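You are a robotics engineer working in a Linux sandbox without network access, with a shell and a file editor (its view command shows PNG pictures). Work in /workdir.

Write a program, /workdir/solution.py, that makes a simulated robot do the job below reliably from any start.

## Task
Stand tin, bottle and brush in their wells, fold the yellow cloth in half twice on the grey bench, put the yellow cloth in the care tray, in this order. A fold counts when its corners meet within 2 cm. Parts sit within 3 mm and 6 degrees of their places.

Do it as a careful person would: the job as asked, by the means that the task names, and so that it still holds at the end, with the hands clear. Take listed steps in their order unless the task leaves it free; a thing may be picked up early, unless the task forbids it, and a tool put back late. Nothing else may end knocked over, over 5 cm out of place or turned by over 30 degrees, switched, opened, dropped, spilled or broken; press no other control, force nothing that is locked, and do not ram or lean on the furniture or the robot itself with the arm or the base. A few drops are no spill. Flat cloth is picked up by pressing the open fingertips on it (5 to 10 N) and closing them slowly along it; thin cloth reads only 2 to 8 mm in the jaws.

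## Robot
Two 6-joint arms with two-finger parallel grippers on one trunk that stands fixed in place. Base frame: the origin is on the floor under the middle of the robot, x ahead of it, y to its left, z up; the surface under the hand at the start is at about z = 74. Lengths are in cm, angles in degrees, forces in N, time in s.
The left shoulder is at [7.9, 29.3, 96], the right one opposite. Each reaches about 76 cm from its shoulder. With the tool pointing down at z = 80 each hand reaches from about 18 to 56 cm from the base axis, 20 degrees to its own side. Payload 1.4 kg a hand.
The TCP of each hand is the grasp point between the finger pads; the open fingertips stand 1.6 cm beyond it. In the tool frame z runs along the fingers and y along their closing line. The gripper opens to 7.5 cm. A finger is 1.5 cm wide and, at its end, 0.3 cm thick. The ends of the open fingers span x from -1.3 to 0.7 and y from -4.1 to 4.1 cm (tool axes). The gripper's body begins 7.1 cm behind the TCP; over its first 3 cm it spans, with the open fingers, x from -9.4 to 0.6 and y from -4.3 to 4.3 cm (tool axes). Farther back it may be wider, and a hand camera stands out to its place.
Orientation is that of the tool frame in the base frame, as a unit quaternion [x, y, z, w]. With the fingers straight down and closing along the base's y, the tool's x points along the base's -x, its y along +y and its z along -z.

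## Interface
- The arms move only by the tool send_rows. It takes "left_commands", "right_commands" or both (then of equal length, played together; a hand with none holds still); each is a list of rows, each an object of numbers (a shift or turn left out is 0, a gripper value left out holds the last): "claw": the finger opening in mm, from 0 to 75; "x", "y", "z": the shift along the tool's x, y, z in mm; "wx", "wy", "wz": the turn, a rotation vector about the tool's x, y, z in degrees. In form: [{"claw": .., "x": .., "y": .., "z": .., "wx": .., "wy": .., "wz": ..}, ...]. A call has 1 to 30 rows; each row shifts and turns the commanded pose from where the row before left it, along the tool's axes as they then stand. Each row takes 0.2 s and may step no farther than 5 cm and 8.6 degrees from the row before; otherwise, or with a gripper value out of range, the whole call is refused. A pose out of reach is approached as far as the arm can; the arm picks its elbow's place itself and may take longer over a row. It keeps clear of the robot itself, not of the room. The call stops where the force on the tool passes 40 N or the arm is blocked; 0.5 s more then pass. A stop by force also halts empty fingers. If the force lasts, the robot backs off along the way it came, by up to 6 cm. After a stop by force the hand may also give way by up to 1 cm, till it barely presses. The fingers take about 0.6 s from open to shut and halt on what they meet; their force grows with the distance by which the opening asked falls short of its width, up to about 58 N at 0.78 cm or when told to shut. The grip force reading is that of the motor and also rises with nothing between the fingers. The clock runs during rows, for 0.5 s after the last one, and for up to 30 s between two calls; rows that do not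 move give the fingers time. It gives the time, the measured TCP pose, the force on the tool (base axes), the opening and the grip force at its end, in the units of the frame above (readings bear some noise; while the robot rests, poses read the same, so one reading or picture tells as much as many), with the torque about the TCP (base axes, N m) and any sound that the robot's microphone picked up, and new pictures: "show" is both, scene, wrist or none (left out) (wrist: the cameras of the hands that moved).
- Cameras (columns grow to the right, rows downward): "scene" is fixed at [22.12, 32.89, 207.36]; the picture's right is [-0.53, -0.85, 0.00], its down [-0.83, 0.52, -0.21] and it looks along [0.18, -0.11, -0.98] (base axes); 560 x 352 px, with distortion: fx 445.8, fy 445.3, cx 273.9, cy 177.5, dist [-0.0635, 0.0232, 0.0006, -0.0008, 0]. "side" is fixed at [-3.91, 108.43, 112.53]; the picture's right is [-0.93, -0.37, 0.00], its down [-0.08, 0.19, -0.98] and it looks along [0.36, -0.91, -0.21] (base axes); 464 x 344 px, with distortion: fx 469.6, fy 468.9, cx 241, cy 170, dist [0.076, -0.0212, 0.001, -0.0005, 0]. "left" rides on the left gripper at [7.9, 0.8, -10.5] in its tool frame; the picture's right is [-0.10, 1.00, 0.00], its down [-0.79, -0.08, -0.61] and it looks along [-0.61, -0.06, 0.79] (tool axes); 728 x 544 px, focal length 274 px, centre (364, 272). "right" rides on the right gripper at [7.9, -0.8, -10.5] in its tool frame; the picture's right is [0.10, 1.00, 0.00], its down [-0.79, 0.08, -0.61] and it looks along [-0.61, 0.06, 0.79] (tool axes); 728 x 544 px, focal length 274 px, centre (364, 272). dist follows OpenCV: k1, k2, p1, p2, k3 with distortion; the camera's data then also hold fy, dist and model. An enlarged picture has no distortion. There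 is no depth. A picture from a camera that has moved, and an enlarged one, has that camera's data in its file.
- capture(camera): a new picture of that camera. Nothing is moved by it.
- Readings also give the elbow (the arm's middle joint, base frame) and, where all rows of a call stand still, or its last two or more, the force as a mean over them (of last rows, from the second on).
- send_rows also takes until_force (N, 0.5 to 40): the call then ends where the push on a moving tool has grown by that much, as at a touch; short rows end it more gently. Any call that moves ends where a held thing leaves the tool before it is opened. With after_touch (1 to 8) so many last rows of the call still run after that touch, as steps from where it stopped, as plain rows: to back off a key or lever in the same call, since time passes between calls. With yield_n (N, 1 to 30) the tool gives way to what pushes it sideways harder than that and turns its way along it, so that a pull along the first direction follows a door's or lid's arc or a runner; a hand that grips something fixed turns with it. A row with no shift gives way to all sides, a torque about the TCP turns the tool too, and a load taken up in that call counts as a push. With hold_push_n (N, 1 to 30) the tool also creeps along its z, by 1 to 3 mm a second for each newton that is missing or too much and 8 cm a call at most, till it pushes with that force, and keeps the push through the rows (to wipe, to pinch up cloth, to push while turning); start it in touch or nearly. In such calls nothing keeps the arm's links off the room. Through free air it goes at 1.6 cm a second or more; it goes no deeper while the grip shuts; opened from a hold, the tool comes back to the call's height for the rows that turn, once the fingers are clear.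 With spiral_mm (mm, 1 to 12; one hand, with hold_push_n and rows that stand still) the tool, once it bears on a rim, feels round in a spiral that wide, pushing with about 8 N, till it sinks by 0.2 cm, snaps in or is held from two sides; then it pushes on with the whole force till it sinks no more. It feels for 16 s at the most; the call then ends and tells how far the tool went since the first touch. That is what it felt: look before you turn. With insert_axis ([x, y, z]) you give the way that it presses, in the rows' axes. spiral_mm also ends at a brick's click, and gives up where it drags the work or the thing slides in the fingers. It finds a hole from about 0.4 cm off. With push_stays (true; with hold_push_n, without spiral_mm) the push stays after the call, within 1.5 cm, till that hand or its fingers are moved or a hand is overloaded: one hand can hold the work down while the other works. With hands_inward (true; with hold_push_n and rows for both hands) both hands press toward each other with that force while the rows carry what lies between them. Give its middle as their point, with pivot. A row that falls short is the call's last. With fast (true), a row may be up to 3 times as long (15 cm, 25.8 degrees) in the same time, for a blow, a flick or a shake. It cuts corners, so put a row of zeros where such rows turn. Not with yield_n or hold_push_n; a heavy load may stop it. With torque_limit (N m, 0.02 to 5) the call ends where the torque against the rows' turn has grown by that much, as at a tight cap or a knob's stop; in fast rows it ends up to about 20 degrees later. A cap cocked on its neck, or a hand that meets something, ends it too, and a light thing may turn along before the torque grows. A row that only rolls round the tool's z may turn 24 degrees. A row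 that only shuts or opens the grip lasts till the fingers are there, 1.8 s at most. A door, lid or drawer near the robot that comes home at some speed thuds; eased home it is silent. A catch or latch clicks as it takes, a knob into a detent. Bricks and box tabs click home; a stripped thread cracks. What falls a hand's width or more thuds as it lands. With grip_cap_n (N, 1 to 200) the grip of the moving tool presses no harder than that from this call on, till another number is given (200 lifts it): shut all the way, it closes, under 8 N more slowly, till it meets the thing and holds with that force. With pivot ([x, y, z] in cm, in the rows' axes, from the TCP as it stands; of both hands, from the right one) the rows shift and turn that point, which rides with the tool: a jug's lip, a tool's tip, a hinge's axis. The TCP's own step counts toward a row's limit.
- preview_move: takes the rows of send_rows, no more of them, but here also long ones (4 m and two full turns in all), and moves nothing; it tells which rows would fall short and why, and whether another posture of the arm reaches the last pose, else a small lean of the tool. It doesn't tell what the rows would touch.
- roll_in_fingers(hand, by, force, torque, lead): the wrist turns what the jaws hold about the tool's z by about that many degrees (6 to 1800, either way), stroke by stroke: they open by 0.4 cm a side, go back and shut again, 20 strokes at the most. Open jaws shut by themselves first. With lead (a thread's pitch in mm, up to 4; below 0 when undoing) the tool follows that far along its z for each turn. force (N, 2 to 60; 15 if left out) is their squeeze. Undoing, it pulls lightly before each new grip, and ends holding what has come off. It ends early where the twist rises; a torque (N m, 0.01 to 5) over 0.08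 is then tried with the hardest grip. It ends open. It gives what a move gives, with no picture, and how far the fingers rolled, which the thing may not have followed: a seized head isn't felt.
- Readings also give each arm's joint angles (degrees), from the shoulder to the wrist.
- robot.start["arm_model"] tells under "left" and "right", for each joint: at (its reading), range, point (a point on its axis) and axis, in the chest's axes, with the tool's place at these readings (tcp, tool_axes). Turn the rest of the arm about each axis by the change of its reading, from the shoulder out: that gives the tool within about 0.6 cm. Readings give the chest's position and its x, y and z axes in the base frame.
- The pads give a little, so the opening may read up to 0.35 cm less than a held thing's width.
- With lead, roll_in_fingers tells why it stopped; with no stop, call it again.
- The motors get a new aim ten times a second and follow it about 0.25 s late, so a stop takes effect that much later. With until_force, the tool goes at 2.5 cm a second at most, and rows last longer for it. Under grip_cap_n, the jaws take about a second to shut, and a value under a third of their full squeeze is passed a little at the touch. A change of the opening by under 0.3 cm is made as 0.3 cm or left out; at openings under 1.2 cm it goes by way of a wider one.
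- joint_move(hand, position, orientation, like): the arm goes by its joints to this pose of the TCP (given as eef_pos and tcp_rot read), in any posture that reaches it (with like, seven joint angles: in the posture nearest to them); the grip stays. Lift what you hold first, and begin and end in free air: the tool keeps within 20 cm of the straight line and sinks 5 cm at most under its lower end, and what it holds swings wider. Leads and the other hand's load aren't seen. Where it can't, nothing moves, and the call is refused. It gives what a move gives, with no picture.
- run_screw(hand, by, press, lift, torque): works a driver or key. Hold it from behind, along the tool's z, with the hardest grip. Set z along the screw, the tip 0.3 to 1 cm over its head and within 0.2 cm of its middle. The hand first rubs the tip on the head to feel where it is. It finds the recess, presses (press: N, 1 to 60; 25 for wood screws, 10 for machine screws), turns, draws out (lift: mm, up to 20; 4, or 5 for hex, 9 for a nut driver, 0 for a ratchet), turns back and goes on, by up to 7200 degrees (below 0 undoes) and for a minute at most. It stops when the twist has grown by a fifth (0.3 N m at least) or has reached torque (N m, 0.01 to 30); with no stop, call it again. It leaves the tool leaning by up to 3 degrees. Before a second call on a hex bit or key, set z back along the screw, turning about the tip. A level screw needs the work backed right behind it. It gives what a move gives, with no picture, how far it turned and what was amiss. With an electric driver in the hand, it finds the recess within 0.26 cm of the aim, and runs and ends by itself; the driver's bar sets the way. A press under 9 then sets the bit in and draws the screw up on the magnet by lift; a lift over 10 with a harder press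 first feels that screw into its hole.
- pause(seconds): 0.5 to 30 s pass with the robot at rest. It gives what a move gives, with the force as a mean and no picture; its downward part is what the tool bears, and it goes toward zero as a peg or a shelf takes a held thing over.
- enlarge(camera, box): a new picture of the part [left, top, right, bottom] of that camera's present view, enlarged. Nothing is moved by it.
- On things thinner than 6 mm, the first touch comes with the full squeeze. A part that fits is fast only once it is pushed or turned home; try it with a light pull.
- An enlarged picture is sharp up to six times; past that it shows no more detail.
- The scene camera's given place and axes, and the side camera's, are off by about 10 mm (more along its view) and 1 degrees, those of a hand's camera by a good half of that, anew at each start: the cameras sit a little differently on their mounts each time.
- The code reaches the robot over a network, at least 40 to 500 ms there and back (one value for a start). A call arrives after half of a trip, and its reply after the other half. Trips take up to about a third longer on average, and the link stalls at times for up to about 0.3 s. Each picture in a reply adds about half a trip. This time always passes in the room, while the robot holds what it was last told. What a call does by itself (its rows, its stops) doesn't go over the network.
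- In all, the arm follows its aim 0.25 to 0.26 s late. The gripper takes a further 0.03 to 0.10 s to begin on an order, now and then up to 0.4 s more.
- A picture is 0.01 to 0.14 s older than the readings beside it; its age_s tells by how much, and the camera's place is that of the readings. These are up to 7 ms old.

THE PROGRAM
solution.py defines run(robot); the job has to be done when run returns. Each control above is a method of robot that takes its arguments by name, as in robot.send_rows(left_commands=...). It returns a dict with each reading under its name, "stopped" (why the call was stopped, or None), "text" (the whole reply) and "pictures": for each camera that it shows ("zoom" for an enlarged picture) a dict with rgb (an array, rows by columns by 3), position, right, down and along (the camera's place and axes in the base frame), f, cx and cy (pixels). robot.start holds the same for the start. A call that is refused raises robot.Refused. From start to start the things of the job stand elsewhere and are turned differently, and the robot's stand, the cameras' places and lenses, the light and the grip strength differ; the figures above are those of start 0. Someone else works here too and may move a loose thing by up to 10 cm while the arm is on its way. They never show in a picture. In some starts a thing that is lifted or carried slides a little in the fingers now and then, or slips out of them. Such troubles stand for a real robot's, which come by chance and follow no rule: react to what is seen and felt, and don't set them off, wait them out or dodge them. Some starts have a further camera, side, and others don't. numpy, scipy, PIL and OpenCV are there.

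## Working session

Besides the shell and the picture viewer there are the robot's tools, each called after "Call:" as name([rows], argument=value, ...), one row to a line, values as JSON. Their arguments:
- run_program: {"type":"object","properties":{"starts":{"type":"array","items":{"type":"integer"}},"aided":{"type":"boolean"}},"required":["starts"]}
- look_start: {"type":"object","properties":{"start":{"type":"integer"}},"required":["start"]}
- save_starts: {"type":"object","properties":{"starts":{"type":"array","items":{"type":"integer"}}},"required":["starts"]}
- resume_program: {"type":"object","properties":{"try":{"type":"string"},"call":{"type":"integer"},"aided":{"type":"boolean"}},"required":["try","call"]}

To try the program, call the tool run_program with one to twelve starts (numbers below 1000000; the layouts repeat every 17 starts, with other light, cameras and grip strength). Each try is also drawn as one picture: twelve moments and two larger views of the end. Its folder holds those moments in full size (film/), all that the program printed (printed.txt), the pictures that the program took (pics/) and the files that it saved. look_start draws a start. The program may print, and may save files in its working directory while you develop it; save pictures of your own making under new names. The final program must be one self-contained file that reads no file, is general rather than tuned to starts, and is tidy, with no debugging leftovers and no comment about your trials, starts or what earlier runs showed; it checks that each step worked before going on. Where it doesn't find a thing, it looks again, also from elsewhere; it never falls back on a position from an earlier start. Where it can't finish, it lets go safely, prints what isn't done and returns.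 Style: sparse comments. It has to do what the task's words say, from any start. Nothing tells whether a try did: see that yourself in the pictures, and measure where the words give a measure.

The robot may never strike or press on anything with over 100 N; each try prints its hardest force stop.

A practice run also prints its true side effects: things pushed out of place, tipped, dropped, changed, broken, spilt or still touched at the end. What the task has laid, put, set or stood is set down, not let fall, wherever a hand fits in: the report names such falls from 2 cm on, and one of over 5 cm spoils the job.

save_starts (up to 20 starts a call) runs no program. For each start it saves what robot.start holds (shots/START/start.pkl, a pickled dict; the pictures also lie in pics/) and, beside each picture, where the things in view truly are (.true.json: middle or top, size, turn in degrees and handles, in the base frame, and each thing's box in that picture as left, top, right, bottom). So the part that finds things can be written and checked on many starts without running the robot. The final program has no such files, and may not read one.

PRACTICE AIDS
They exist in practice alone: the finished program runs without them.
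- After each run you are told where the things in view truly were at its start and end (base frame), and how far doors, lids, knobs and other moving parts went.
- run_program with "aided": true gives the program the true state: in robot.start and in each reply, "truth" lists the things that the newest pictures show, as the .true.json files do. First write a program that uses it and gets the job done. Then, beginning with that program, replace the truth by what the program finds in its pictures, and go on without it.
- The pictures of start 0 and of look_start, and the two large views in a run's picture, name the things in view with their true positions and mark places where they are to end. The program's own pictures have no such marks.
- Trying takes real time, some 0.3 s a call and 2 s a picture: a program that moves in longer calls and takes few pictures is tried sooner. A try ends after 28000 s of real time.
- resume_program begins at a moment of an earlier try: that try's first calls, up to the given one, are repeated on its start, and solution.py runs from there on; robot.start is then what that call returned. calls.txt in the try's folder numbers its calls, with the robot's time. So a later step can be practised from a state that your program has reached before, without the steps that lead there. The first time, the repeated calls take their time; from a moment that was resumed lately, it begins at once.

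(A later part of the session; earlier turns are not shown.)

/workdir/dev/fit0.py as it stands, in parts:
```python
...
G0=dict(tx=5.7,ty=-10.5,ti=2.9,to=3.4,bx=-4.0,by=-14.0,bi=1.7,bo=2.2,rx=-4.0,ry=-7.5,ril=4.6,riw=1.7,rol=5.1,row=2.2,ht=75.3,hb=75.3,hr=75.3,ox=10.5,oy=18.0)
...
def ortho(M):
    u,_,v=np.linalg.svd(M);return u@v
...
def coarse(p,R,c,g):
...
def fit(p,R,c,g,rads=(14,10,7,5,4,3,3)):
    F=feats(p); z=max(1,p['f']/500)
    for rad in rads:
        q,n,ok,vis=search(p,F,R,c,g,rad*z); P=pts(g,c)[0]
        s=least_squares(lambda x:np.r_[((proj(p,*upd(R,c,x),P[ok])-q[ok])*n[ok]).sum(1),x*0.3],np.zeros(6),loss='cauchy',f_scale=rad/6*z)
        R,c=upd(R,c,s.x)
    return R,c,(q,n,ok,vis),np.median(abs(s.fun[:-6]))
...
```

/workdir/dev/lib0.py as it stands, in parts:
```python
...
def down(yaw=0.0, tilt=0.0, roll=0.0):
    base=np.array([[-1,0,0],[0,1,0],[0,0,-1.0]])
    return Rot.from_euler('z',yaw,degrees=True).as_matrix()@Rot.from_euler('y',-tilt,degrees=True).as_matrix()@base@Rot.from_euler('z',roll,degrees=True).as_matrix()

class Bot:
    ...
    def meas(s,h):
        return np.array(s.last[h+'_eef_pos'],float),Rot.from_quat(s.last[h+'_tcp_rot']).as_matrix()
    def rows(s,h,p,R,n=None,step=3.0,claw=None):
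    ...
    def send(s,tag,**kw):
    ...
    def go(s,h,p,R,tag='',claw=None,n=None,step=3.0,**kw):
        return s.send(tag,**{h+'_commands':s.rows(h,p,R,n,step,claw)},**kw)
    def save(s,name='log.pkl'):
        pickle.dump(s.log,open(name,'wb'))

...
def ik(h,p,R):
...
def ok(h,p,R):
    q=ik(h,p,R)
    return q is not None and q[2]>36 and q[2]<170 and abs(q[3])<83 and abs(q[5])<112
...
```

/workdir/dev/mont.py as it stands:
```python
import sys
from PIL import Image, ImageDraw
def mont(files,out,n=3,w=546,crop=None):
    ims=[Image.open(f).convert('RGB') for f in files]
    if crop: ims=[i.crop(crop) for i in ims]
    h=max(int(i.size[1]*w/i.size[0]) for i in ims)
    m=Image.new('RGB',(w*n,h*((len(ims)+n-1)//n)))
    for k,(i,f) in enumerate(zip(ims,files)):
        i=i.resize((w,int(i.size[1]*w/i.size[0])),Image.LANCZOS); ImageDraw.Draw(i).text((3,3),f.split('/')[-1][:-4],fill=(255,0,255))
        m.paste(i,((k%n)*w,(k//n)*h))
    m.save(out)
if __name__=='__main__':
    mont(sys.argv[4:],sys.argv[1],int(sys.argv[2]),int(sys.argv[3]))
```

```bash
cd /workdir; cat > dev/t2.py <<'E'
import sys; sys.path.insert(0,'dev')
from fit0 import *
L=pickle.load(open('runs/004_start0/log.pkl','rb')); O=np.array([47.5,-14.2,0]); obs=[]; prev=None
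for tag,cmd,r in L[1:]:
    p=r.get('pictures',{}).get('right')
    if p is None: continue
    R0=ortho(np.array([p['right'],p['down'],p['along']]));c0=p['position']-O
    if prev is None or tag in('arr','cap'): R,c=coarse(p,R0,c0,G0)
    R,c,m,e=fit(p,R,c,G0); prev=1
    tc=np.array([0,0,0.]); Rc=np.array([[0.098,0.995,0],[-0.786,0.077,-0.613],[-0.61,0.06,0.79]]); v=Rc@-np.array([7.9,-0.8,-10.5])
    tcp=c0+R0.T@v; tt=c+R.T@v
    print('%-6s'%tag,'rot',np.degrees(Rot.from_matrix(R.T@R0).as_rotvec()),'dtcp',tt-tcp,'true',tt+O,'e %.2f'%e,'cmd',cmd['right'][0] if cmd else '', r.get('right_joint angles',''))
E
python3 dev/t2.py; ls runs/004_start0/pics/*zoom.png; python3 dev/mont.py t.png 2 700 runs/004_start0/pics/*zoom.png
```

```text
arr    rot [ 0.66 -6.66  2.7 ] dtcp [0.25 0.42 0.62] true [ 37.04 -21.47  86.14] e 0.28 cmd [ 37.5 -22.2  85. ] [13.9, 17.5, 0.0, 112.8, 41.3, 91.8, 13.7]
cap    rot [ 0.54 -6.22  2.72] dtcp [0.03 0.4  0.27] true [ 37.11 -21.45  85.76] e 0.29 cmd  
still  rot [ 0.74 -7.07  2.67] dtcp [0.39 0.5  0.36] true [ 37.81 -21.26  85.85] e 0.24 cmd [ 37.5 -22.2  85. ] [13.9, 17.5, 0.0, 112.8, 39.7, 91.8, 13.7]
still  rot [ 0.75 -7.07  2.66] dtcp [0.39 0.5  0.36] true [ 37.81 -21.27  85.84] e 0.27 cmd [ 37.5 -22.2  85. ] [13.9, 17.5, 0.0, 112.8, 39.7, 91.8, 13.7]
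arr    rot [ 0.56 -6.51  2.72] dtcp [ 0.21  0.45 -0.26] true [ 37.52 -21.4   83.83] e 0.28 cmd [ 37.5 -22.2  85. ] [13.8, 19.2, 0.0, 114.1, 37.3, 91.8, 13.6]
cap    rot [ 0.63 -6.86  2.71] dtcp [0.34 0.47 0.05] true [ 37.63 -21.37  84.25] e 0.27 cmd  
still  rot [ 0.69 -7.02  2.71] dtcp [0.39 0.5  0.28] true [ 37.46 -21.42  84.51] e 0.28 cmd [ 37.5 -22.2  85. ] [13.8, 19.1, 0.0, 113.9, 38.2, 91.8, 13.6]
still  rot [ 0.69 -6.98  2.71] dtcp [0.4  0.5  0.28] true [ 37.48 -21.43  84.53] e 0.27 cmd [ 37.5 -22.2  85. ] [13.7, 19.1, 0.0, 113.9, 38.2, 91.8, 13.6]
arr    rot [ 0.71 -7.11  2.47] dtcp [0.21 0.47 0.39] true [ 37.53 -21.48  85.45] e 0.27 cmd [ 37.5 -22.2  85. ] [13.8, 17.1, 0.0, 114.3, 37.9, 92.3, 13.9]
cap    rot [ 0.69 -7.2   2.45] dtcp [0.41 0.48 0.42] true [ 37.72 -21.48  85.46] e 0.29 cmd  
still  rot [ 0.65 -7.15  2.62] dtcp [0.4  0.48 0.35] true [ 37.73 -21.51  85.42] e 0.29 cmd [ 37.5 -22.2  85. ] [13.7, 17.2, 0.0, 114.3, 37.9, 92.3, 13.7]
still  rot [ 0.65 -7.16  2.6 ] dtcp [0.4  0.47 0.35] true [ 37.74 -21.52  85.42] e 0.30 cmd [ 37.5 -22.2  85. ] [13.7, 17.2, 0.0, 114.3, 37.9, 92.3, 13.7]
arr    rot [ 0.4  -6.62  2.44] dtcp [0.53 0.21 0.04] true [ 37.75 -22.19  84.7 ] e 0.32 cmd [ 37.5 -22.2  85. ] [13.2, 19.2, 0.0, 112.6, 39.9, 92.3, 12.6]
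cap    rot [ 0.47 -6.61  2.54] dtcp [0.37 0.23 0.17] true [ 37.66 -22.16  84.83] e 0.26 cmd  
still  rot [ 0.53 -7.    2.45] dtcp [0.48 0.29 0.3 ] true [ 37.86 -22.09  84.93] e 0.27 cmd [ 37.5 -22.2  85. ] [13.2, 19.2, 0.0, 112.6, 39.5, 92.3, 12.7]
still  rot [ 0.54 -6.98  2.45] dtcp [0.49 0.29 0.3 ] true [ 37.85 -22.08  84.93] e 0.29 cmd [ 37.5 -22.2  85. ] [13.2, 19.2, 0.0, 112.6, 39.5, 92.3, 12.7]
arr    rot [ 0.6  -6.71  1.85] dtcp [0.39 0.7  0.12] true [ 37.74 -21.66  84.79] e 0.30 cmd [ 37.5 -22.2  85. ] [13.5, 19.1, 0.0, 112.6, 39.7, 93.3, 14.6]
cap    rot [ 0.44 -6.93  1.84] dtcp [0.45 0.34 0.25] true [ 37.81 -22.07  84.94] e 0.28 cmd  
still  rot [ 0.46 -7.02  2.47] dtcp [0.47 0.32 0.28] true [ 37.83 -22.08  84.99] e 0.29 cmd [ 37.5 -22.2  85. ] [13.5, 19.1, 0.0, 112.6, 39.7, 93.1, 13.7]
still  rot [ 0.45 -7.02  2.47] dtcp [0.47 0.32 0.29] true [ 37.82 -22.08  84.99] e 0.27 cmd [ 37.5 -22.2  85. ] [13.5, 19.1, 0.0, 112.7, 39.7, 93.1, 13.7]
arr    rot [ 0.45 -6.86  3.27] dtcp [0.31 0.14 0.19] true [ 37.26 -21.93  85.13] e 0.28 cmd [ 37.5 -22.2  85. ] [13.6, 17.4, 0.0, 114.3, 38.6, 91.4, 11.9]
cap    rot [ 0.71 -7.04  3.41] dtcp [0.38 0.42 0.26] true [ 37.32 -21.64  85.22] e 0.27 cmd  
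still  rot [ 0.66 -7.09  2.65] dtcp [0.42 0.42 0.33] true [ 37.4  -21.64  85.27] e 0.29 cmd [ 37.5 -22.2  85. ] [13.6, 17.4, 0.0, 114.3, 38.6, 91.8, 12.8]
still  rot [ 0.67 -7.1   2.63] dtcp [0.42 0.42 0.32] true [ 37.41 -21.64  85.27] e 0.29 cmd [ 37.5 -22.2  85. ] [13.6, 17.4, 0.0, 114.3, 38.6, 91.8, 12.8]
small  rot [ 0.69 -7.14  2.65] dtcp [0.42 0.41 0.32] true [ 37.78 -21.54  85.45] e 0.32 cmd [ 37.7 -22.2  85. ] [13.6, 17.6, 0.0, 113.6, 38.7, 91.8, 12.8]
small  rot [ 0.69 -7.1   2.71] dtcp [0.4  0.47 0.33] true [ 37.9  -21.51  85.37] e 0.28 cmd [ 37.9 -22.2  85. ] [13.6, 18.0, 0.0, 113.2, 38.7, 91.8, 12.8]
small  rot [ 0.67 -7.14  2.69] dtcp [0.38 0.46 0.35] true [ 38.21 -21.43  85.43] e 0.27 cmd [ 38.1 -22.2  85. ] [13.5, 18.4, 0.0, 112.5, 38.8, 91.8, 12.9]
small  rot [ 0.67 -7.14  2.7 ] dtcp [0.39 0.48 0.35] true [ 38.45 -21.36  85.51] e 0.25 cmd [ 38.3 -22.2  85. ] [13.5, 18.7, 0.0, 112.0, 38.8, 91.8, 12.9]
small  rot [ 0.69 -7.14  2.69] dtcp [0.38 0.48 0.34] true [ 38.69 -21.33  85.58] e 0.27 cmd [ 38.5 -22.2  85. ] [13.5, 19.1, 0.0, 111.3, 39.1, 91.8, 12.9]
small  rot [ 0.65 -7.15  2.67] dtcp [0.39 0.48 0.37] true [ 38.98 -21.36  85.65] e 0.28 cmd [ 38.7 -22.2  85. ] [13.3, 19.5, 0.0, 110.6, 39.3, 91.8, 12.9]
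small  rot [ 0.63 -7.09  2.67] dtcp [0.39 0.48 0.38] true [ 39.06 -21.36  85.57] e 0.28 cmd [ 38.9 -22.2  85. ] [13.3, 19.8, 0.0, 110.3, 39.4, 91.8, 12.9]
small  rot [ 0.62 -7.11  2.63] dtcp [0.39 0.45 0.36] true [ 39.33 -21.39  85.56] e 0.28 cmd [ 39.1 -22.2  85. ] [13.2, 20.3, 0.0, 109.6, 39.6, 91.8, 12.9]
small  rot [ 0.62 -7.1   2.57] dtcp [0.39 0.42 0.37] true [ 39.34 -21.39  85.59] e 0.28 cmd [ 39.1 -22.   85. ] [13.2, 20.3, 0.0, 109.6, 39.6, 91.8, 12.9]
small  rot [ 0.62 -7.13  2.42] dtcp [0.45 0.33 0.38] true [ 39.34 -21.39  85.54] e 0.26 cmd [ 39.1 -21.8  85. ] [13.4, 20.4, 0.0, 109.6, 39.6, 91.8, 12.9]
small  rot [ 0.63 -7.14  2.38] dtcp [0.44 0.3  0.35] true [ 39.45 -21.35  85.61] e 0.28 cmd [ 39.1 -21.6  85. ] [13.5, 20.5, 0.0, 109.3, 39.7, 91.8, 13.1]
small  rot [ 0.66 -7.12  2.38] dtcp [0.41 0.34 0.35] true [ 39.42 -21.06  85.61] e 0.25 cmd [ 39.1 -21.4  85. ] [13.9, 20.6, 0.0, 109.1, 39.9, 91.9, 13.5]
small  rot [ 0.66 -7.05  2.37] dtcp [0.43 0.32 0.37] true [ 39.41 -20.94  85.59] e 0.25 cmd [ 39.1 -21.2  85. ] [14.1, 20.7, 0.0, 109.1, 39.9, 91.9, 13.7]
small  rot [ 0.7  -7.09  2.38] dtcp [0.4  0.37 0.38] true [ 39.45 -20.72  85.58] e 0.26 cmd [ 39.1 -21.   85. ] [14.4, 20.8, 0.0, 108.8, 39.9, 91.9, 14.0]
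small  rot [ 0.7  -7.08  2.36] dtcp [0.44 0.37 0.36] true [ 39.45 -20.58  85.58] e 0.24 cmd [ 39.1 -20.8  85. ] [14.6, 20.9, 0.0, 108.8, 39.9, 92.0, 14.1]
small  rot [ 0.73 -7.05  2.36] dtcp [0.44 0.4  0.37] true [ 39.47 -20.25  85.69] e 0.25 cmd [ 39.1 -20.6  85. ] [15.0, 20.9, 0.0, 108.5, 40.0, 92.1, 14.6]
small  rot [ 0.76 -7.04  2.39] dtcp [0.44 0.41 0.37] true [ 39.48 -20.25  85.7 ] e 0.25 cmd [ 39.1 -20.8  85. ] [15.0, 20.9, 0.0, 108.5, 40.0, 92.1, 14.6]
small  rot [ 0.75 -7.05  2.54] dtcp [0.38 0.51 0.38] true [ 39.49 -20.24  85.7 ] e 0.25 cmd [ 39.1 -21.   85. ] [14.8, 20.9, 0.0, 108.5, 40.0, 92.1, 14.6]
small  rot [ 0.75 -7.05  2.61] dtcp [0.36 0.56 0.39] true [ 39.49 -20.25  85.7 ] e 0.25 cmd [ 39.1 -21.2  85. ] [14.7, 21.0, 0.0, 108.5, 40.0, 92.1, 14.6]
small  rot [ 0.73 -7.07  2.62] dtcp [0.38 0.53 0.39] true [ 39.55 -20.47  85.69] e 0.25 cmd [ 39.1 -21.4  85. ] [14.5, 21.0, 0.0, 108.4, 40.0, 92.1, 14.2]
small  rot [ 0.68 -7.07  2.59] dtcp [0.39 0.53 0.4 ] true [ 39.6  -20.63  85.69] e 0.23 cmd [ 39.1 -21.6  85. ] [14.2, 21.0, 0.0, 108.5, 40.0, 92.1, 14.0]
small  rot [ 0.65 -7.06  2.61] dtcp [0.4  0.54 0.4 ] true [ 39.65 -20.84  85.68] e 0.25 cmd [ 39.1 -21.8  85. ] [13.9, 21.0, 0.0, 108.4, 40.0, 92.1, 13.8]
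small  rot [ 0.6  -7.07  2.62] dtcp [0.41 0.5  0.39] true [ 39.7  -21.09  85.67] e 0.26 cmd [ 39.1 -22.   85. ] [13.6, 21.0, 0.0, 108.5, 40.0, 92.1, 13.4]
small  rot [ 0.57 -7.05  2.62] dtcp [0.42 0.48 0.39] true [ 39.76 -21.34  85.66] e 0.27 cmd [ 39.1 -22.2  85. ] [13.2, 21.0, 0.0, 108.5, 40.0, 92.1, 13.0]
small  rot [ 0.58 -7.1   2.61] dtcp [0.4  0.48 0.37] true [ 39.64 -21.38  85.56] e 0.25 cmd [ 38.9 -22.2  85. ] [13.2, 21.0, 0.0, 108.7, 40.0, 92.1, 13.0]
small  rot [ 0.59 -7.06  2.64] dtcp [0.4  0.47 0.35] true [ 39.19 -21.51  85.23] e 0.28 cmd [ 38.7 -22.2  85. ] [13.2, 21.0, 0.0, 109.5, 39.9, 92.1, 13.0]
small  rot [ 0.58 -7.03  2.65] dtcp [0.43 0.49 0.33] true [ 39.05 -21.56  85.12] e 0.28 cmd [ 38.5 -22.2  85. ] [13.2, 20.9, 0.0, 109.8, 39.9, 92.1, 13.0]
small  rot [ 0.57 -7.01  2.62] dtcp [0.42 0.45 0.31] true [ 38.76 -21.63  84.92] e 0.27 cmd [ 38.3 -22.2  85. ] [13.2, 20.9, 0.0, 110.3, 39.8, 92.1, 13.0]
small  rot [ 0.56 -7.03  2.62] dtcp [0.44 0.45 0.29] true [ 38.48 -21.71  84.85] e 0.28 cmd [ 38.1 -22.2  85. ] [13.2, 20.6, 0.0, 110.9, 39.8, 92.1, 13.0]
small  rot [ 0.57 -7.03  2.61] dtcp [0.44 0.42 0.31] true [ 38.28 -21.76  84.92] e 0.29 cmd [ 37.9 -22.2  85. ] [13.2, 20.1, 0.0, 111.4, 39.8, 92.1, 12.9]
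small  rot [ 0.58 -7.    2.47] dtcp [0.44 0.33 0.31] true [ 38.12 -21.81  84.97] e 0.26 cmd [ 37.7 -22.2  85. ] [13.3, 19.7, 0.0, 111.8, 39.7, 92.1, 12.9]
small  rot [ 0.61 -7.04  2.49] dtcp [0.46 0.32 0.29] true [ 37.92 -21.87  84.93] e 0.27 cmd [ 37.5 -22.2  85. ] [13.3, 19.4, 0.0, 112.3, 39.7, 92.1, 12.9]
runs/004_start0/pics/076_zoom.png
runs/004_start0/pics/079_zoom.png
```

View /workdir/t.png

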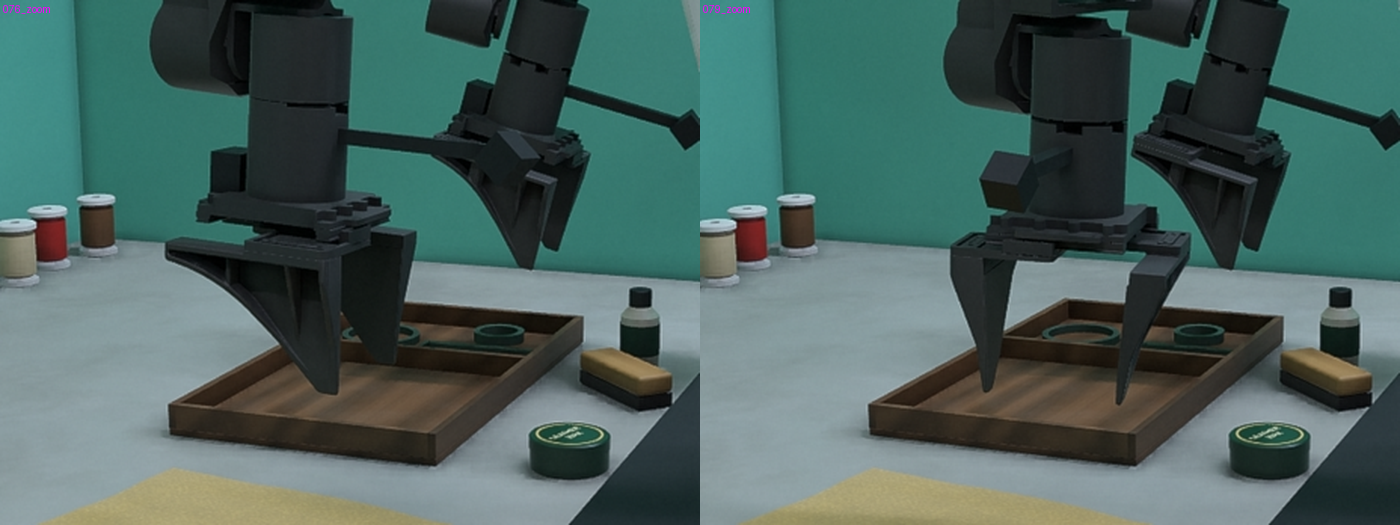

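```bash
cd /workdir; cat >> dev/lib0.py <<'E'

def zoom(b,cam,P,half,tag='zoom'):
    p=b.r.start['pictures'][cam]; q=np.array([p['right'],p['down'],p['along']])@(np.array(P)-p['position'])
    u=q[:2]/q[2]*p['f']+[p['cx'],p['cy']]; H,W=p['rgb'].shape[:2]; a=half*p['f']/q[2]; c=a*H/W
    u=np.clip(u,[a,c],[W-a,H-c])
    r=b.r.enlarge(camera=cam,box=[int(u[0]-a),int(u[1]-c),int(u[0]+a),int(u[1]+c)]); b.log.append((tag,None,r))
    print(tag,[(t['own_corners'],t['lies_open'],t['top_z']) for t in r.get('truth',[]) if t['name']=='yellow cloth'])
    return r
def both(b,tag,T,claw=None,step=3.0,extra=0,**kw):
    n=max(int(max(1,np.ceil(np.linalg.norm(np.array(p)-b.cmd[h][0])/step),np.ceil(np.degrees(Rot.from_matrix(b.cmd[h][1].T@R).magnitude())/7))) for h,(p,R) in T.items())
    return b.send(tag,**{h+'_commands':b.rows(h,p,R,n,claw=claw)+[{}]*extra for h,(p,R) in T.items()},**kw)
E
cat dev/lib0.py > solution.py; cat >> solution.py <<'E'

def run(robot):
    b=Bot(robot)
    T={t['name']:t for t in robot.start['truth']}
    C=np.array(T['yellow cloth']['corners']); C=C[np.argsort(C[:,0])]
    near=C[:2][np.argsort(C[:2,1])]; far=C[2:][np.argsort(C[2:,1])]
    v=(near[1]-near[0]); v/=np.linalg.norm(v); u=np.array([v[1],-v[0],0]); yaw=np.degrees(np.arctan2(u[1],u[0]))
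    h='left'; W=40
    P=near[1]+2.0*u-3*v; R=down(yaw,0)
    b.go(h,[P[0],P[1],84],R,'above',claw=W)
    b.send('low',left_commands=b.rows(h,[P[0],P[1],78],R)+[{}]*3,show='wrist')
    r=b.go(h,[P[0],P[1],73],R,'touch',step=0.4,until_force=5,show='wrist'); print(r['text'][-500:])
    b.cmd[h]=b.meas(h)
    zoom(b,'side',P,12)
    r=b.send('press',left_commands=[{}]*4,hold_push_n=7);print(r['text'][-400:])
    r=b.send('pinch',left_commands=[{}]*2+[dict(claw=float(w)) for w in np.linspace(W,0,13)[1:]]+[{}]*2,hold_push_n=7,show='wrist');print(r['text'][-400:])
    zoom(b,'side',P,12)
    b.cmd[h]=b.meas(h)
    b.send('lift',left_commands=b.rows(h,[P[0],P[1],80],R,step=1)+[{}]*3,show='wrist')
    zoom(b,'side',P,14)
    b.send('lift',left_commands=b.rows(h,np.array([P[0],P[1],86])+5*u-3*v,R,step=1)+[{}]*3,show='wrist')
    zoom(b,'side',P+[5,0,5],20)
    b.send('lay',left_commands=b.rows(h,np.array([P[0],P[1],77])+12*u-10*v,R,step=1)+[{}]*3,show='wrist')
    zoom(b,'side',P+[10,-5,0],20)
    b.send('open',left_commands=[dict(claw=30)]*4+b.rows(h,np.array([P[0],P[1],88])+12*u-10*v,R,step=1.5)+[{}]*3,show='wrist')
    zoom(b,'side',P+[10,-5,0],20)
    b.save()
E
```

```text
(no output)
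```

Call:
run_program(starts=[0], aided=true)

```text
start 0: the program ran to its end; ended at 26 s after 15 calls; force stops 0; side effects: none; picture: runs/005_start0/film.png
truly, at the start (base frame, cm): green wax tin middle [28.4, 0.7, 75.2], turned -108.0 degrees; wooden polishing brush middle [29.3, -17.4, 75.4], turned 47.0 degrees; leather cream bottle middle [30.2, -25.4, 77.4], turned -87.0 degrees; yellow cloth middle [41.6, 27.6, 74.1], its own corners [[28.5, 45.5, 74.1], [23.9, 15.6, 74.1], [53.9, 10.4, 74.1], [58.4, 40.3, 74.1]], 100% lying open; grey bench top [63.8, 0.3, 74.0], turned -90.0 degrees; care tray top [47.5, -7.0, 74.6], turned -90.0 degrees; wooden care tray middle [47.5, -14.2, 75.2], turned -90.0 degrees
truly, at the end (base frame, cm): green wax tin middle [28.4, 0.7, 75.2], turned -108.0 degrees; wooden polishing brush middle [29.3, -17.4, 75.4], turned 47.0 degrees; leather cream bottle middle [30.2, -25.4, 77.4], turned -87.0 degrees; yellow cloth middle [41.1, 29.0, 74.1], its own corners [[29.0, 47.6, 74.1], [22.8, 18.2, 74.1], [52.4, 11.2, 74.1], [58.6, 40.8, 74.1]], 100% lying open; grey bench top [63.8, 0.3, 74.0], turned -90.0 degrees; care tray top [47.5, -7.0, 74.6], turned -90.0 degrees; wooden care tray middle [47.5, -14.2, 75.2], turned -90.0 degrees
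far along as the tool got
zoom [([[28.5, 45.5, 74.1], [23.9, 15.6, 74.1], [53.9, 10.4, 74.1], [58.4, 40.3, 74.1]], 1.0, 74.2)]
press left t 8.4 cmd [30.39 42.53 75.79] err [-0.02  0.04  0.  ] rot [0. 0. 0.] F [-1.1, 0.0, 4.6] w 4.01 0.0 q [-22.3, 28.6, 0.0, 125.3, 25.5, 90.4, -30.7] None real 4.9
-0.3, 0.5]
right_mean force: [0.0, -0.1, 0.25]
right_ft_torque: [0.01, -0.03, 0.02]
right_grip_width: 7.49
right_gripper_force: 0.1
right_joint angles: [20.4, 19.8, 0.0, 86.7, 74.5, 89.4, 20.2]
right_elbow: [16.29, -26.2, 120.81]
left joints allow a turn about the tool's z of: [90.0, -160.0]
chest position: [0.01, -0.02, 96.01]
chest axes: [[1.0, 0.0, 0.0], [0.0, 1.0, 0.0001], [0.0, -0.0001, 1.0]]
pinch left t 12.8 cmd [30.39 42.53 75.79] err [ 0.01  0.18 -0.15] rot [0.36 0.2  0.  ] F [-1.1, -1.3, 8.8] w 0.0 44.3 q [-22.3, 28.9, 0.0, 125.2, 25.2, 90.8, -30.8] None real 17.6
.3]
right_mean force: [0.16, -0.14, 0.01]
right_ft_torque: [-0.01, 0.0, 0.0]
right_grip_width: 7.49
right_gripper_force: 0.0
right_joint angles: [20.4, 19.8, 0.0, 86.7, 74.5, 89.4, 20.2]
right_elbow: [16.29, -26.2, 120.81]
left joints allow a turn about the tool's z of: [90.0, -160.0]
chest position: [-0.0, -0.02, 96.01]
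chest axes: [[1.0, 0.0, 0.0001], [0.0, 1.0, 0.0001], [-0.0001, -0.0001, 1.0]]
zoom [([[29.0, 47.5, 74.1], [22.8, 18.2, 74.1], [52.4, 11.2, 74.1], [58.7, 40.8, 74.1]], 1.0, 74.2)]
lift left t 15.0 cmd [30.02 42.23 80.  ] err [-0.55 -0.23 -1.86] rot [-0.51  0.84  0.14] F [0.8, -0.2, -1.4] w 0.0 45.0 q [-22.3, 24.1, 0.0, 125.2, 31.7, 89.8, -30.8] None real 6.4
zoom [([[29.0, 47.6, 74.1], [22.8, 18.2, 74.1], [52.4, 11.2, 74.1], [58.6, 40.8, 74.1]], 1.0, 74.2)]
lift left t 18.1 cmd [34.51 38.51 86.  ] err [-0.63  0.03 -1.95] rot [-0.6   1.19 -0.43] F [-0.2, 0.3, -2.2] w 0.0 44.5 q [-13.8, 21.8, 0.0, 111.7, 47.8, 89.7, -23.0] None real 4.5
zoom [([[29.0, 47.6, 74.1], [22.8, 18.2, 74.1], [52.4, 11.2, 74.1], [58.6, 40.8, 74.1]], 1.0, 74.2)]
lay left t 22.2 cmd [40.36 30.52 77.  ] err [-0.54  0.04 -0.46] rot [-0.56  0.16 -0.43] F [-3.3, 0.3, 1.5] w 0.0 44.4 q [0.0, 39.0, 0.0, 103.9, 37.1, 89.4, -9.2] None real 5.1
zoom [([[29.0, 47.6, 74.1], [22.8, 18.2, 74.1], [52.4, 11.2, 74.1], [58.6, 40.8, 74.1]], 1.0, 74.2)]
open left t 26.1 cmd [40.36 30.52 88.  ] err [-0.46  0.02 -1.92] rot [-0.6   1.19 -0.2 ] F [-0.5, -0.4, -1.6] w 3.0 0.1 q [0.0, 29.9, 0.0, 94.4, 57.0, 89.4, -9.0] None real 4.7
zoom [([[29.0, 47.6, 74.1], [22.8, 18.2, 74.1], [52.4, 11.2, 74.1], [58.6, 40.8, 74.1]], 1.0, 74.2)]
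```

```bash
cd /workdir; head -c 1800 runs/005_start0/printed.txt; P=runs/005_start0/pics; ls $P/*.png | tail -14; python3 dev/mont.py t.png 3 500 $(ls $P/*left.png $P/*zoom.png | sort | sed -n 2,7p)
```

```text
above left t 2.7 cmd [30.02 42.23 84.  ] err [0.04 0.07 0.47] rot [ 0.55 -0.27  0.95] F [-0.8, 0.5, 1.1] w 4.01 0.0 q [-22.2, 15.1, 0.0, 119.5, 44.8, 90.4, -30.0] None real 3.2
low left t 4.2 cmd [30.02 42.23 78.  ] err [0.16 0.17 0.46] rot [ 0.43 -0.38  0.37] F [-0.7, 0.3, 1.0] w 4.01 0.1 q [-22.3, 23.8, 0.0, 124.3, 31.4, 90.3, -30.7] None real 3.0
touch left t 6.9 cmd [30.02 42.23 73.  ] err [0.37 0.3  2.79] rot [ 0.65 -0.51  0.37] F [0.0, 0.8, 3.9] w 4.01 0.0 q [-22.3, 28.6, 0.0, 125.3, 25.5, 90.4, -30.7] stopped in row 11 (left hand): the force on the tool changed by as much as was asked; the commanded pose now lies on the row's line, as far along as the tool got real 6.7
: [0.02, -0.01, 0.02]
right_grip_width: 7.49
right_gripper_force: 0.1
right_joint angles: [20.4, 19.8, 0.0, 86.7, 74.5, 89.4, 20.2]
right_elbow: [16.29, -26.2, 120.81]
left joints allow a turn about the tool's z of: [90.0, -160.0]
chest position: [0.01, -0.02, 96.01]
chest axes: [[1.0, 0.0, 0.0], [0.0, 1.0, 0.0001], [0.0, -0.0001, 1.0]]
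stopped in row 11 (left hand): the force on the tool changed by as much as was asked; the commanded pose now lies on the row's line, as far along as the tool got
zoom [([[28.5, 45.5, 74.1], [23.9, 15.6, 74.1], [53.9, 10.4, 74.1], [58.4, 40.3, 74.1]], 1.0, 74.2)]
press left t 8.4 cmd [30.39 42.53 75.79] err [-0.02  0.04  0.  ] rot [0. 0. 0.] F [-1.1, 0.0, 4.6] w 4.01 0.0 q [-22.3, 28.6, 0.0, 125.3, 25.5, 90.4, -30.7] None real 4.9
-0.3, 0.5]
right_mean force: [0.0, -0.1, 0.25]
right_ft_torque: [0.01, -0.03, 0.02]
right_grip_width: 7.49
right_gripper_force: 0.1
right_joint angles: [20.4, 19.8, 0.0, 86.7, 74.5, 89.4, 20.2]
right_elbow: [16.29, -26.2, 120.81]
left joints allow a turn about the tool's z of: [90.0, -160.0]
chest position: [0.01, -0.02, 96.01]
chest axes: runs/005_start0/pics/000_side.png
runs/005_start0/pics/002_left.png
runs/005_start0/pics/003_left.png
runs/005_start0/pics/005_zoom.png
runs/005_start0/pics/007_left.png
runs/005_start0/pics/009_zoom.png
runs/005_start0/pics/010_left.png
runs/005_start0/pics/011_zoom.png
runs/005_start0/pics/012_left.png
runs/005_start0/pics/014_zoom.png
runs/005_start0/pics/015_left.png
runs/005_start0/pics/016_zoom.png
runs/005_start0/pics/017_left.png
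runs/005_start0/pics/019_zoom.png
```

View /workdir/t.png

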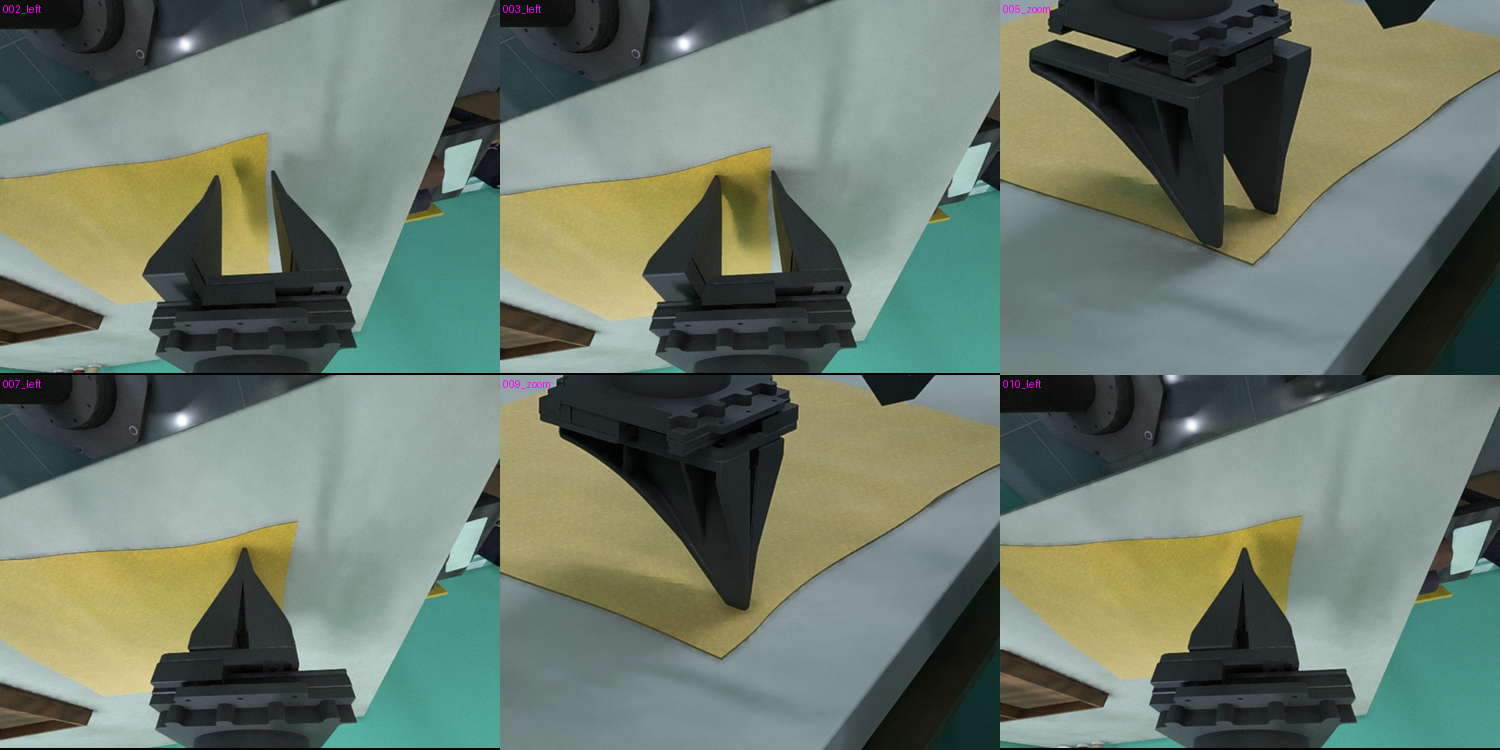

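```bash
cd /workdir; cat >> dev/lib0.py <<'E'
def cloth(r):
    return [np.array(t['own_corners']) for t in r['truth'] if t['name']=='yellow cloth'][0]
def pinch(b,h,P,R,W,F=7,n=12):
    b.go(h,[P[0],P[1],82],R,'above',claw=W)
    b.send('low',**{h+'_commands':b.rows(h,[P[0],P[1],77.5],R)+[{}]*2})
    b.go(h,[P[0],P[1],73],R,'touch',step=0.5,until_force=4)
    b.cmd[h]=(np.array([P[0],P[1],b.meas(h)[0][2]]),R)
    b.send('pinch',**{h+'_commands':[{}]*5+[dict(claw=float(w)) for w in np.linspace(W,0,n+1)[1:]]+[{}]*2},hold_push_n=F,show='wrist')
E
cat dev/lib0.py > solution.py; cat >> solution.py <<'E'

def run(robot):
    b=Bot(robot); r=robot.start; h='left'
    for W,back,side in ((75,2.0,5.5),(55,2.0,4.5),(40,2,3.5),(25,2,3.0)):
        C=cloth(r); C=C[np.argsort(C[:,0])]
        near=C[:2][np.argsort(C[:2,1])]
        v=(near[1]-near[0]); v/=np.linalg.norm(v); u=np.array([v[1],-v[0],0]); yaw=np.degrees(np.arctan2(u[1],u[0]))
        P=near[1]+back*u-side*v; R=down(yaw,0)
        pinch(b,h,P,R,W)
        zoom(b,'side',P,10)
        b.send('lift',left_commands=b.rows(h,[P[0]+1,P[1],83],R,step=1)+[{}]*3,show='wrist')
        zoom(b,'side',P+[0,0,2],14)
        b.send('lay',left_commands=b.rows(h,[P[0],P[1],77.5],R,step=1)+[{}]*2+[dict(claw=W)]*4+b.rows(h,[P[0],P[1],86],R,step=1.5))
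        r=zoom(b,'side',P,14)
    b.save()
E
```

```text
(no output)
```

Call:
run_program(starts=[0], aided=true)

```text
start 0: the program ran to its end; ended at 74 s after 36 calls; force stops 0; side effects: none; picture: runs/006_start0/film.png
truly, at the start (base frame, cm): green wax tin middle [28.4, 0.7, 75.2], turned -108.0 degrees; wooden polishing brush middle [29.3, -17.4, 75.4], turned 47.0 degrees; leather cream bottle middle [30.2, -25.4, 77.4], turned -87.0 degrees; yellow cloth middle [41.6, 27.6, 74.1], its own corners [[28.5, 45.5, 74.1], [23.9, 15.6, 74.1], [53.9, 10.4, 74.1], [58.4, 40.3, 74.1]], 100% lying open; grey bench top [63.8, 0.3, 74.0], turned -90.0 degrees; care tray top [47.5, -7.0, 74.6], turned -90.0 degrees; wooden care tray middle [47.5, -14.2, 75.2], turned -90.0 degrees
truly, at the end (base frame, cm): green wax tin middle [28.4, 0.7, 75.2], turned -108.0 degrees; wooden polishing brush middle [29.3, -17.4, 75.4], turned 47.0 degrees; leather cream bottle middle [30.2, -25.4, 77.4], turned -87.0 degrees; yellow cloth middle [40.3, 33.8, 74.1], its own corners [[32.2, 54.4, 74.1], [20.2, 27.0, 73.8], [47.7, 14.1, 74.1], [59.8, 41.8, 74.1]], 100% lying open; grey bench top [63.8, 0.3, 74.0], turned -90.0 degrees; care tray top [47.5, -7.0, 74.6], turned -90.0 degrees; wooden care tray middle [47.5, -14.2, 75.2], turned -90.0 degrees
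ged by as much as was asked; the commanded pose now lies on the row's line, as far along as the tool got real 3.8
pinch left t 44.6 cmd [31.67 47.14 75.77] err [ 0.8   0.83 -0.21] rot [ 2.22 -1.29  0.03] F [-1.5, -1.6, 8.9] w 0.0 44.8 q [-27.7, 33.7, 0.0, 116.7, 27.4, 91.4, -46.3] None real 25.3
zoom [([[32.0, 53.3, 74.1], [20.6, 25.7, 73.9], [48.3, 13.4, 74.1], [59.9, 41.3, 74.1]], 1.0, 74.2)]
lift left t 47.5 cmd [32.67 47.14 83.  ] err [-0.49  0.04 -2.53] rot [-0.38  1.22  0.03] F [-0.2, -0.1, -1.4] w 0.0 44.7 q [-27.3, 27.9, 0.0, 112.0, 41.2, 90.3, -46.0] None real 6.0
zoom [([[31.6, 53.1, 74.1], [20.6, 25.6, 73.8], [48.4, 13.4, 74.1], [59.7, 41.6, 74.1]], 1.0, 74.3)]
lay left t 52.1 cmd [31.67 47.14 86.  ] err [-0.04 -0.03 -2.55] rot [-0.08  0.24  0.37] F [0.9, 0.3, -1.8] w 4.01 0.1 q [-27.8, 22.6, 0.0, 112.0, 45.6, 90.1, -46.1] None real 4.2
zoom [([[31.6, 53.1, 74.1], [20.6, 25.6, 73.8], [48.4, 13.4, 74.1], [59.7, 41.6, 74.1]], 1.0, 74.3)]
above left t 53.2 cmd [32.34 49.57 82.  ] err [-0.48 -0.55 -1.38] rot [-0.21  0.74  1.07] F [-2.4, -1.4, -0.7] w 2.5 0.1 q [-30.2, 28.2, 0.0, 111.1, 41.4, 90.1, -50.9] None real 1.1
low left t 54.5 cmd [32.34 49.57 77.5 ] err [ 0.55  0.16 -1.01] rot [ 0.73 -1.07  0.35] F [-0.5, 0.4, 0.5] w 2.5 0.1 q [-30.3, 34.4, 0.0, 112.4, 32.0, 90.1, -51.8] None real 1.4
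touch left t 56.0 cmd [32.34 49.57 73.  ] err [0.65 0.23 2.74] rot [ 0.86 -0.98  0.24] F [-0.4, 0.6, 1.9] w 2.5 0.2 q [-30.2, 35.7, 0.0, 112.3, 30.6, 90.2, -51.8] stopped in row 4 (left hand): the force on the tool changed by as much as was asked; the commanded pose now lies on the row's line, as far along as the tool got real 3.1
pinch left t 66.1 cmd [32.34 49.57 75.74] err [ 0.72  0.47 -0.12] rot [ 1.42 -1.09  0.24] F [-1.7, -1.2, 9.6] w 0.14 0.2 q [-30.3, 36.0, 0.0, 112.2, 30.1, 90.7, -51.9] None real 23.9
zoom [([[32.3, 54.5, 74.1], [20.2, 27.0, 73.8], [47.7, 14.0, 74.1], [59.9, 41.8, 74.1]], 1.0, 74.2)]
lift left t 69.0 cmd [33.34 49.57 83.  ] err [-0.08  0.02 -2.54] rot [ 0.45  0.5  -0.1 ] F [-0.9, 0.2, -2.4] w 0.0 44.4 q [-29.5, 30.6, 0.0, 107.7, 41.9, 90.6, -51.4] None real 5.1
zoom [([[32.2, 54.4, 74.1], [20.2, 27.0, 73.8], [47.7, 14.1, 74.1], [59.8, 41.8, 74.1]], 1.0, 74.2)]
lay left t 73.5 cmd [32.34 49.57 86.  ] err [ 0.4  -0.03 -2.46] rot [ 0.68 -0.13  0.35] F [-0.6, 0.2, -1.1] w 2.5 0.1 q [-29.9, 25.6, 0.0, 107.2, 46.7, 90.5, -51.4] None real 3.3
zoom [([[32.2, 54.4, 74.1], [20.2, 27.0, 73.8], [47.7, 14.1, 74.1], [59.8, 41.8, 74.1]], 1.0, 74.2)]
```

```bash
cd /workdir; grep -E "^(pinch|lift|touch|zoom)" runs/006_start0/printed.txt | cut -c1-150 | head -13; P=runs/006_start0/pics; python3 dev/mont.py t.png 5 330 $(ls $P/*left.png $P/*zoom.png | sort | sed -n 2,21p)
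```

```text
touch left t 5.6 cmd [29.64 39.76 73.  ] err [0.23 0.19 2.86] rot [ 0.69 -0.05  0.6 ] F [0.9, 0.7, 2.7] w 7.49 0.1 q [-17.9, 26.6, 0.0, 128.4, 24.6, 9
pinch left t 10.0 cmd [29.64 39.76 75.86] err [ 0.15 -0.04 -0.19] rot [-0.24 -0.1   0.37] F [-1.6, -0.6, 9.6] w 0.0 44.4 q [-18.0, 27.0, 0.0, 128.6, 2
zoom [([[29.8, 48.4, 74.1], [22.3, 19.6, 74.1], [51.6, 11.2, 74.1], [59.2, 40.5, 74.1]], 1.0, 74.3)]
lift left t 12.9 cmd [30.64 39.76 83.  ] err [-0.67 -0.12 -2.01] rot [-0.8   1.56  0.14] F [0.1, 0.0, -1.7] w 0.0 44.2 q [-17.7, 19.7, 0.0, 123.4, 38.
zoom [([[29.7, 48.5, 74.1], [22.3, 19.5, 74.1], [51.6, 11.3, 74.1], [59.1, 40.6, 74.1]], 1.0, 74.3)]
zoom [([[29.7, 48.5, 74.1], [22.3, 19.5, 74.1], [51.6, 11.3, 74.1], [59.1, 40.6, 74.1]], 1.0, 74.3)]
touch left t 21.4 cmd [30.53 43.65 73.  ] err [0.4  0.01 2.82] rot [ 0.04 -0.58  0.06] F [-0.1, -0.3, 3.6] w 5.5 0.0 q [-23.4, 29.6, 0.0, 123.3, 26.5,
pinch left t 26.5 cmd [30.53 43.65 75.82] err [ 0.36  0.05 -0.17] rot [ 0.07 -0.36 -0.05] F [-1.2, -1.7, 8.1] w 0.0 44.0 q [-23.4, 30.0, 0.0, 123.2, 2
zoom [([[30.9, 51.1, 74.1], [21.3, 22.7, 74.1], [49.8, 12.2, 74.1], [59.6, 40.9, 74.1]], 1.0, 74.2)]
lift left t 29.4 cmd [31.53 43.65 83.  ] err [-0.18  0.   -2.1 ] rot [-0.35  0.85 -0.05] F [-0.4, 1.2, -0.5] w 0.0 44.8 q [-23.0, 23.5, 0.0, 117.6, 39
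zoom [([[30.9, 51.1, 74.1], [21.3, 22.7, 74.1], [49.9, 12.2, 74.1], [59.5, 40.9, 74.1]], 1.0, 74.2)]
zoom [([[30.9, 51.1, 74.1], [21.3, 22.7, 74.1], [49.9, 12.2, 74.1], [59.5, 40.9, 74.1]], 1.0, 74.2)]
touch left t 38.0 cmd [31.67 47.14 73.  ] err [0.61 0.23 2.77] rot [ 0.64 -1.03  0.26] F [0.3, -1.5, 2.5] w 3.96 0.0 q [-27.7, 33.2, 0.0, 116.9, 28.7,
```

View /workdir/t.png

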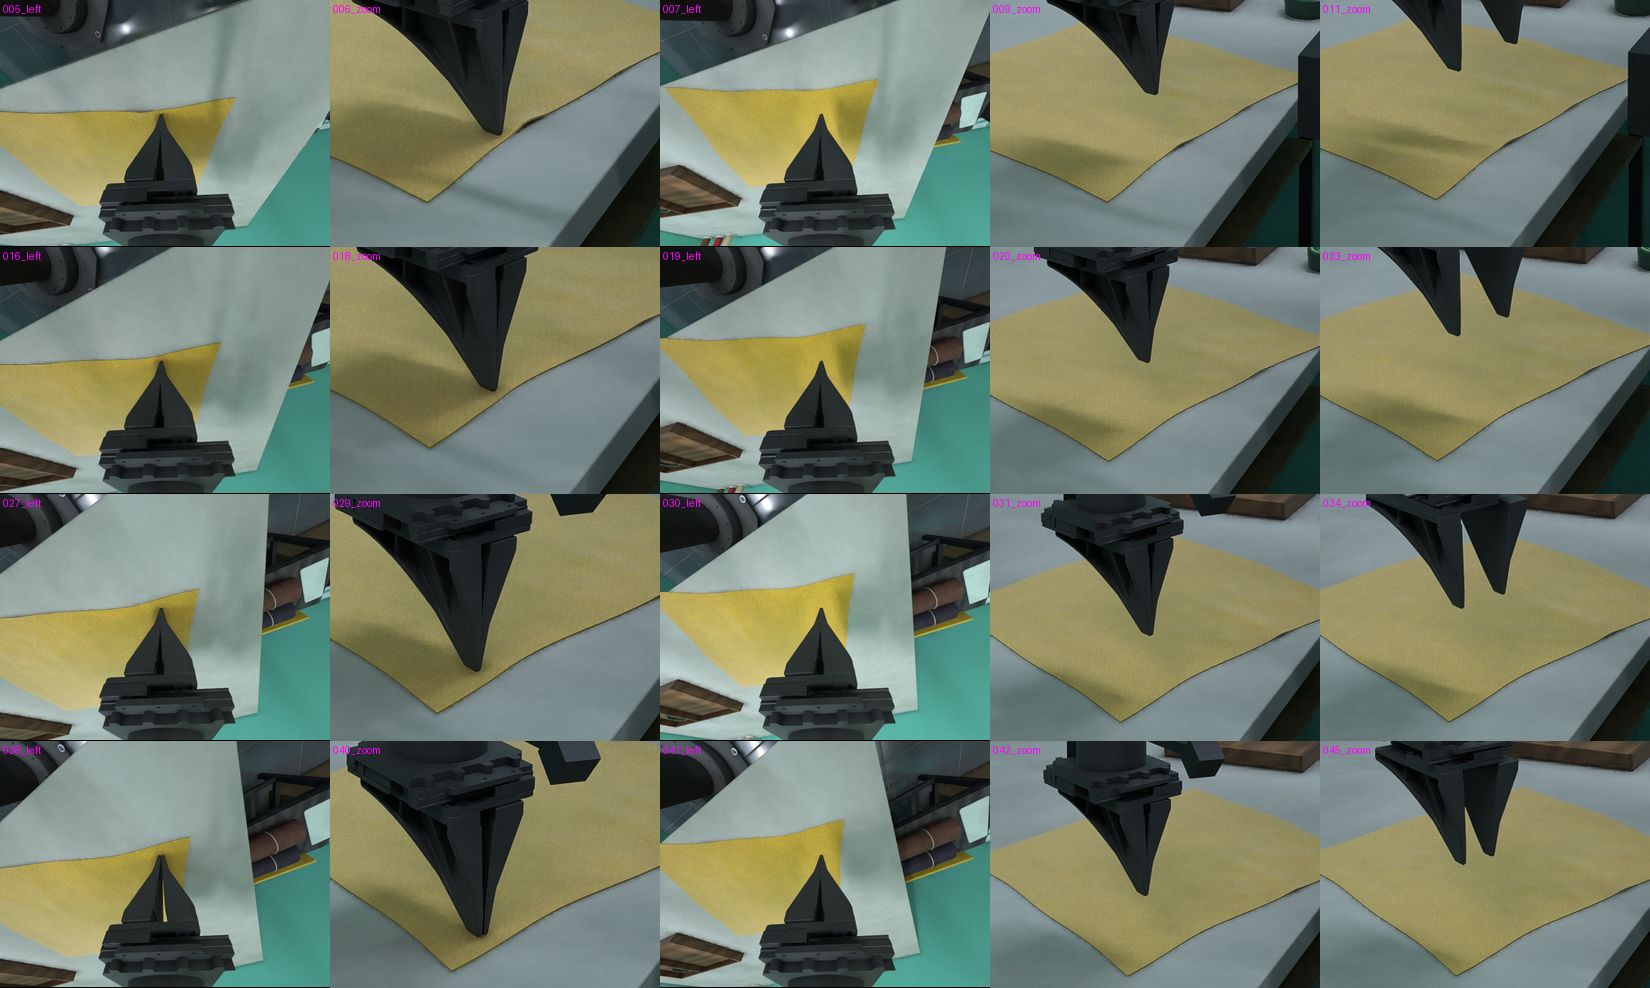

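```bash
cd /workdir; cat dev/lib0.py > solution.py; cat >> solution.py <<'E'

def jm(b,h,p,R,tag='jm'):
    q=ik(h,p,R); t=time.time()
    r=b.r.joint_move(hand=h,position=[float(x) for x in p],orientation=[float(x) for x in Rot.from_matrix(R).as_quat()],like=[float(x) for x in np.insert(q,2,0)])
    b.last=r; b.cmd[h]=(np.array(p,float),R); b.log.append((tag,dict(b.cmd),r))
    pm,Rm=b.meas(h)
    print(tag,h,r['clock'],'err',pm-p,np.degrees(Rot.from_matrix(Rm@R.T).as_rotvec()),r['stopped'],'real %.1f'%(time.time()-t))
def run(robot):
    b=Bot(robot)
    T={t['name']:t for t in robot.start['truth']}
    c=np.array(T['care tray']['top'])+[0,-7.2,0]
    rng=np.random.default_rng(int(abs(robot.start['left_eef_pos'][0])*100))
    park={'left':(np.array([26,42,92.]),down(15,0)),'right':(np.array([26,-44,92.]),down(-15,0))}
    for h in park: jm(b,h,*park[h])
    zoom(b,'scene',c+[-5,0,0],32,'scenezoom')
    for h in ('right','left'):
        n=0
        while n<14:
            p=np.array([rng.uniform(22,62),c[1]+(rng.uniform(-18,16) if h=='right' else rng.uniform(12,45)),rng.uniform(84,92)])
            if h=='left' and rng.random()<0.6: p[2]=rng.uniform(79.5,83)
            d=c-p; yaw=np.degrees(np.arctan2(d[1],d[0]+8))+rng.uniform(-35,35)
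            R=down(yaw,rng.uniform(-8,30))@Rot.from_euler('x',rng.uniform(-10,10),degrees=True).as_matrix()
            if not ok(h,p,R) or np.linalg.norm(d[:2])>38 or (d@R[:,0])>3 or p[0]+8*R[0,0]<17: continue
            try: jm(b,h,p,R)
            except robot.Refused as e: print('refused',e); continue
            b.send('cal',**{h+'_commands':[dict(claw=[75,75,50,25,10][n%5])]*3},show='wrist'); n+=1
        jm(b,h,*park[h])
    b.save()
E
```

```text
(no output)
```

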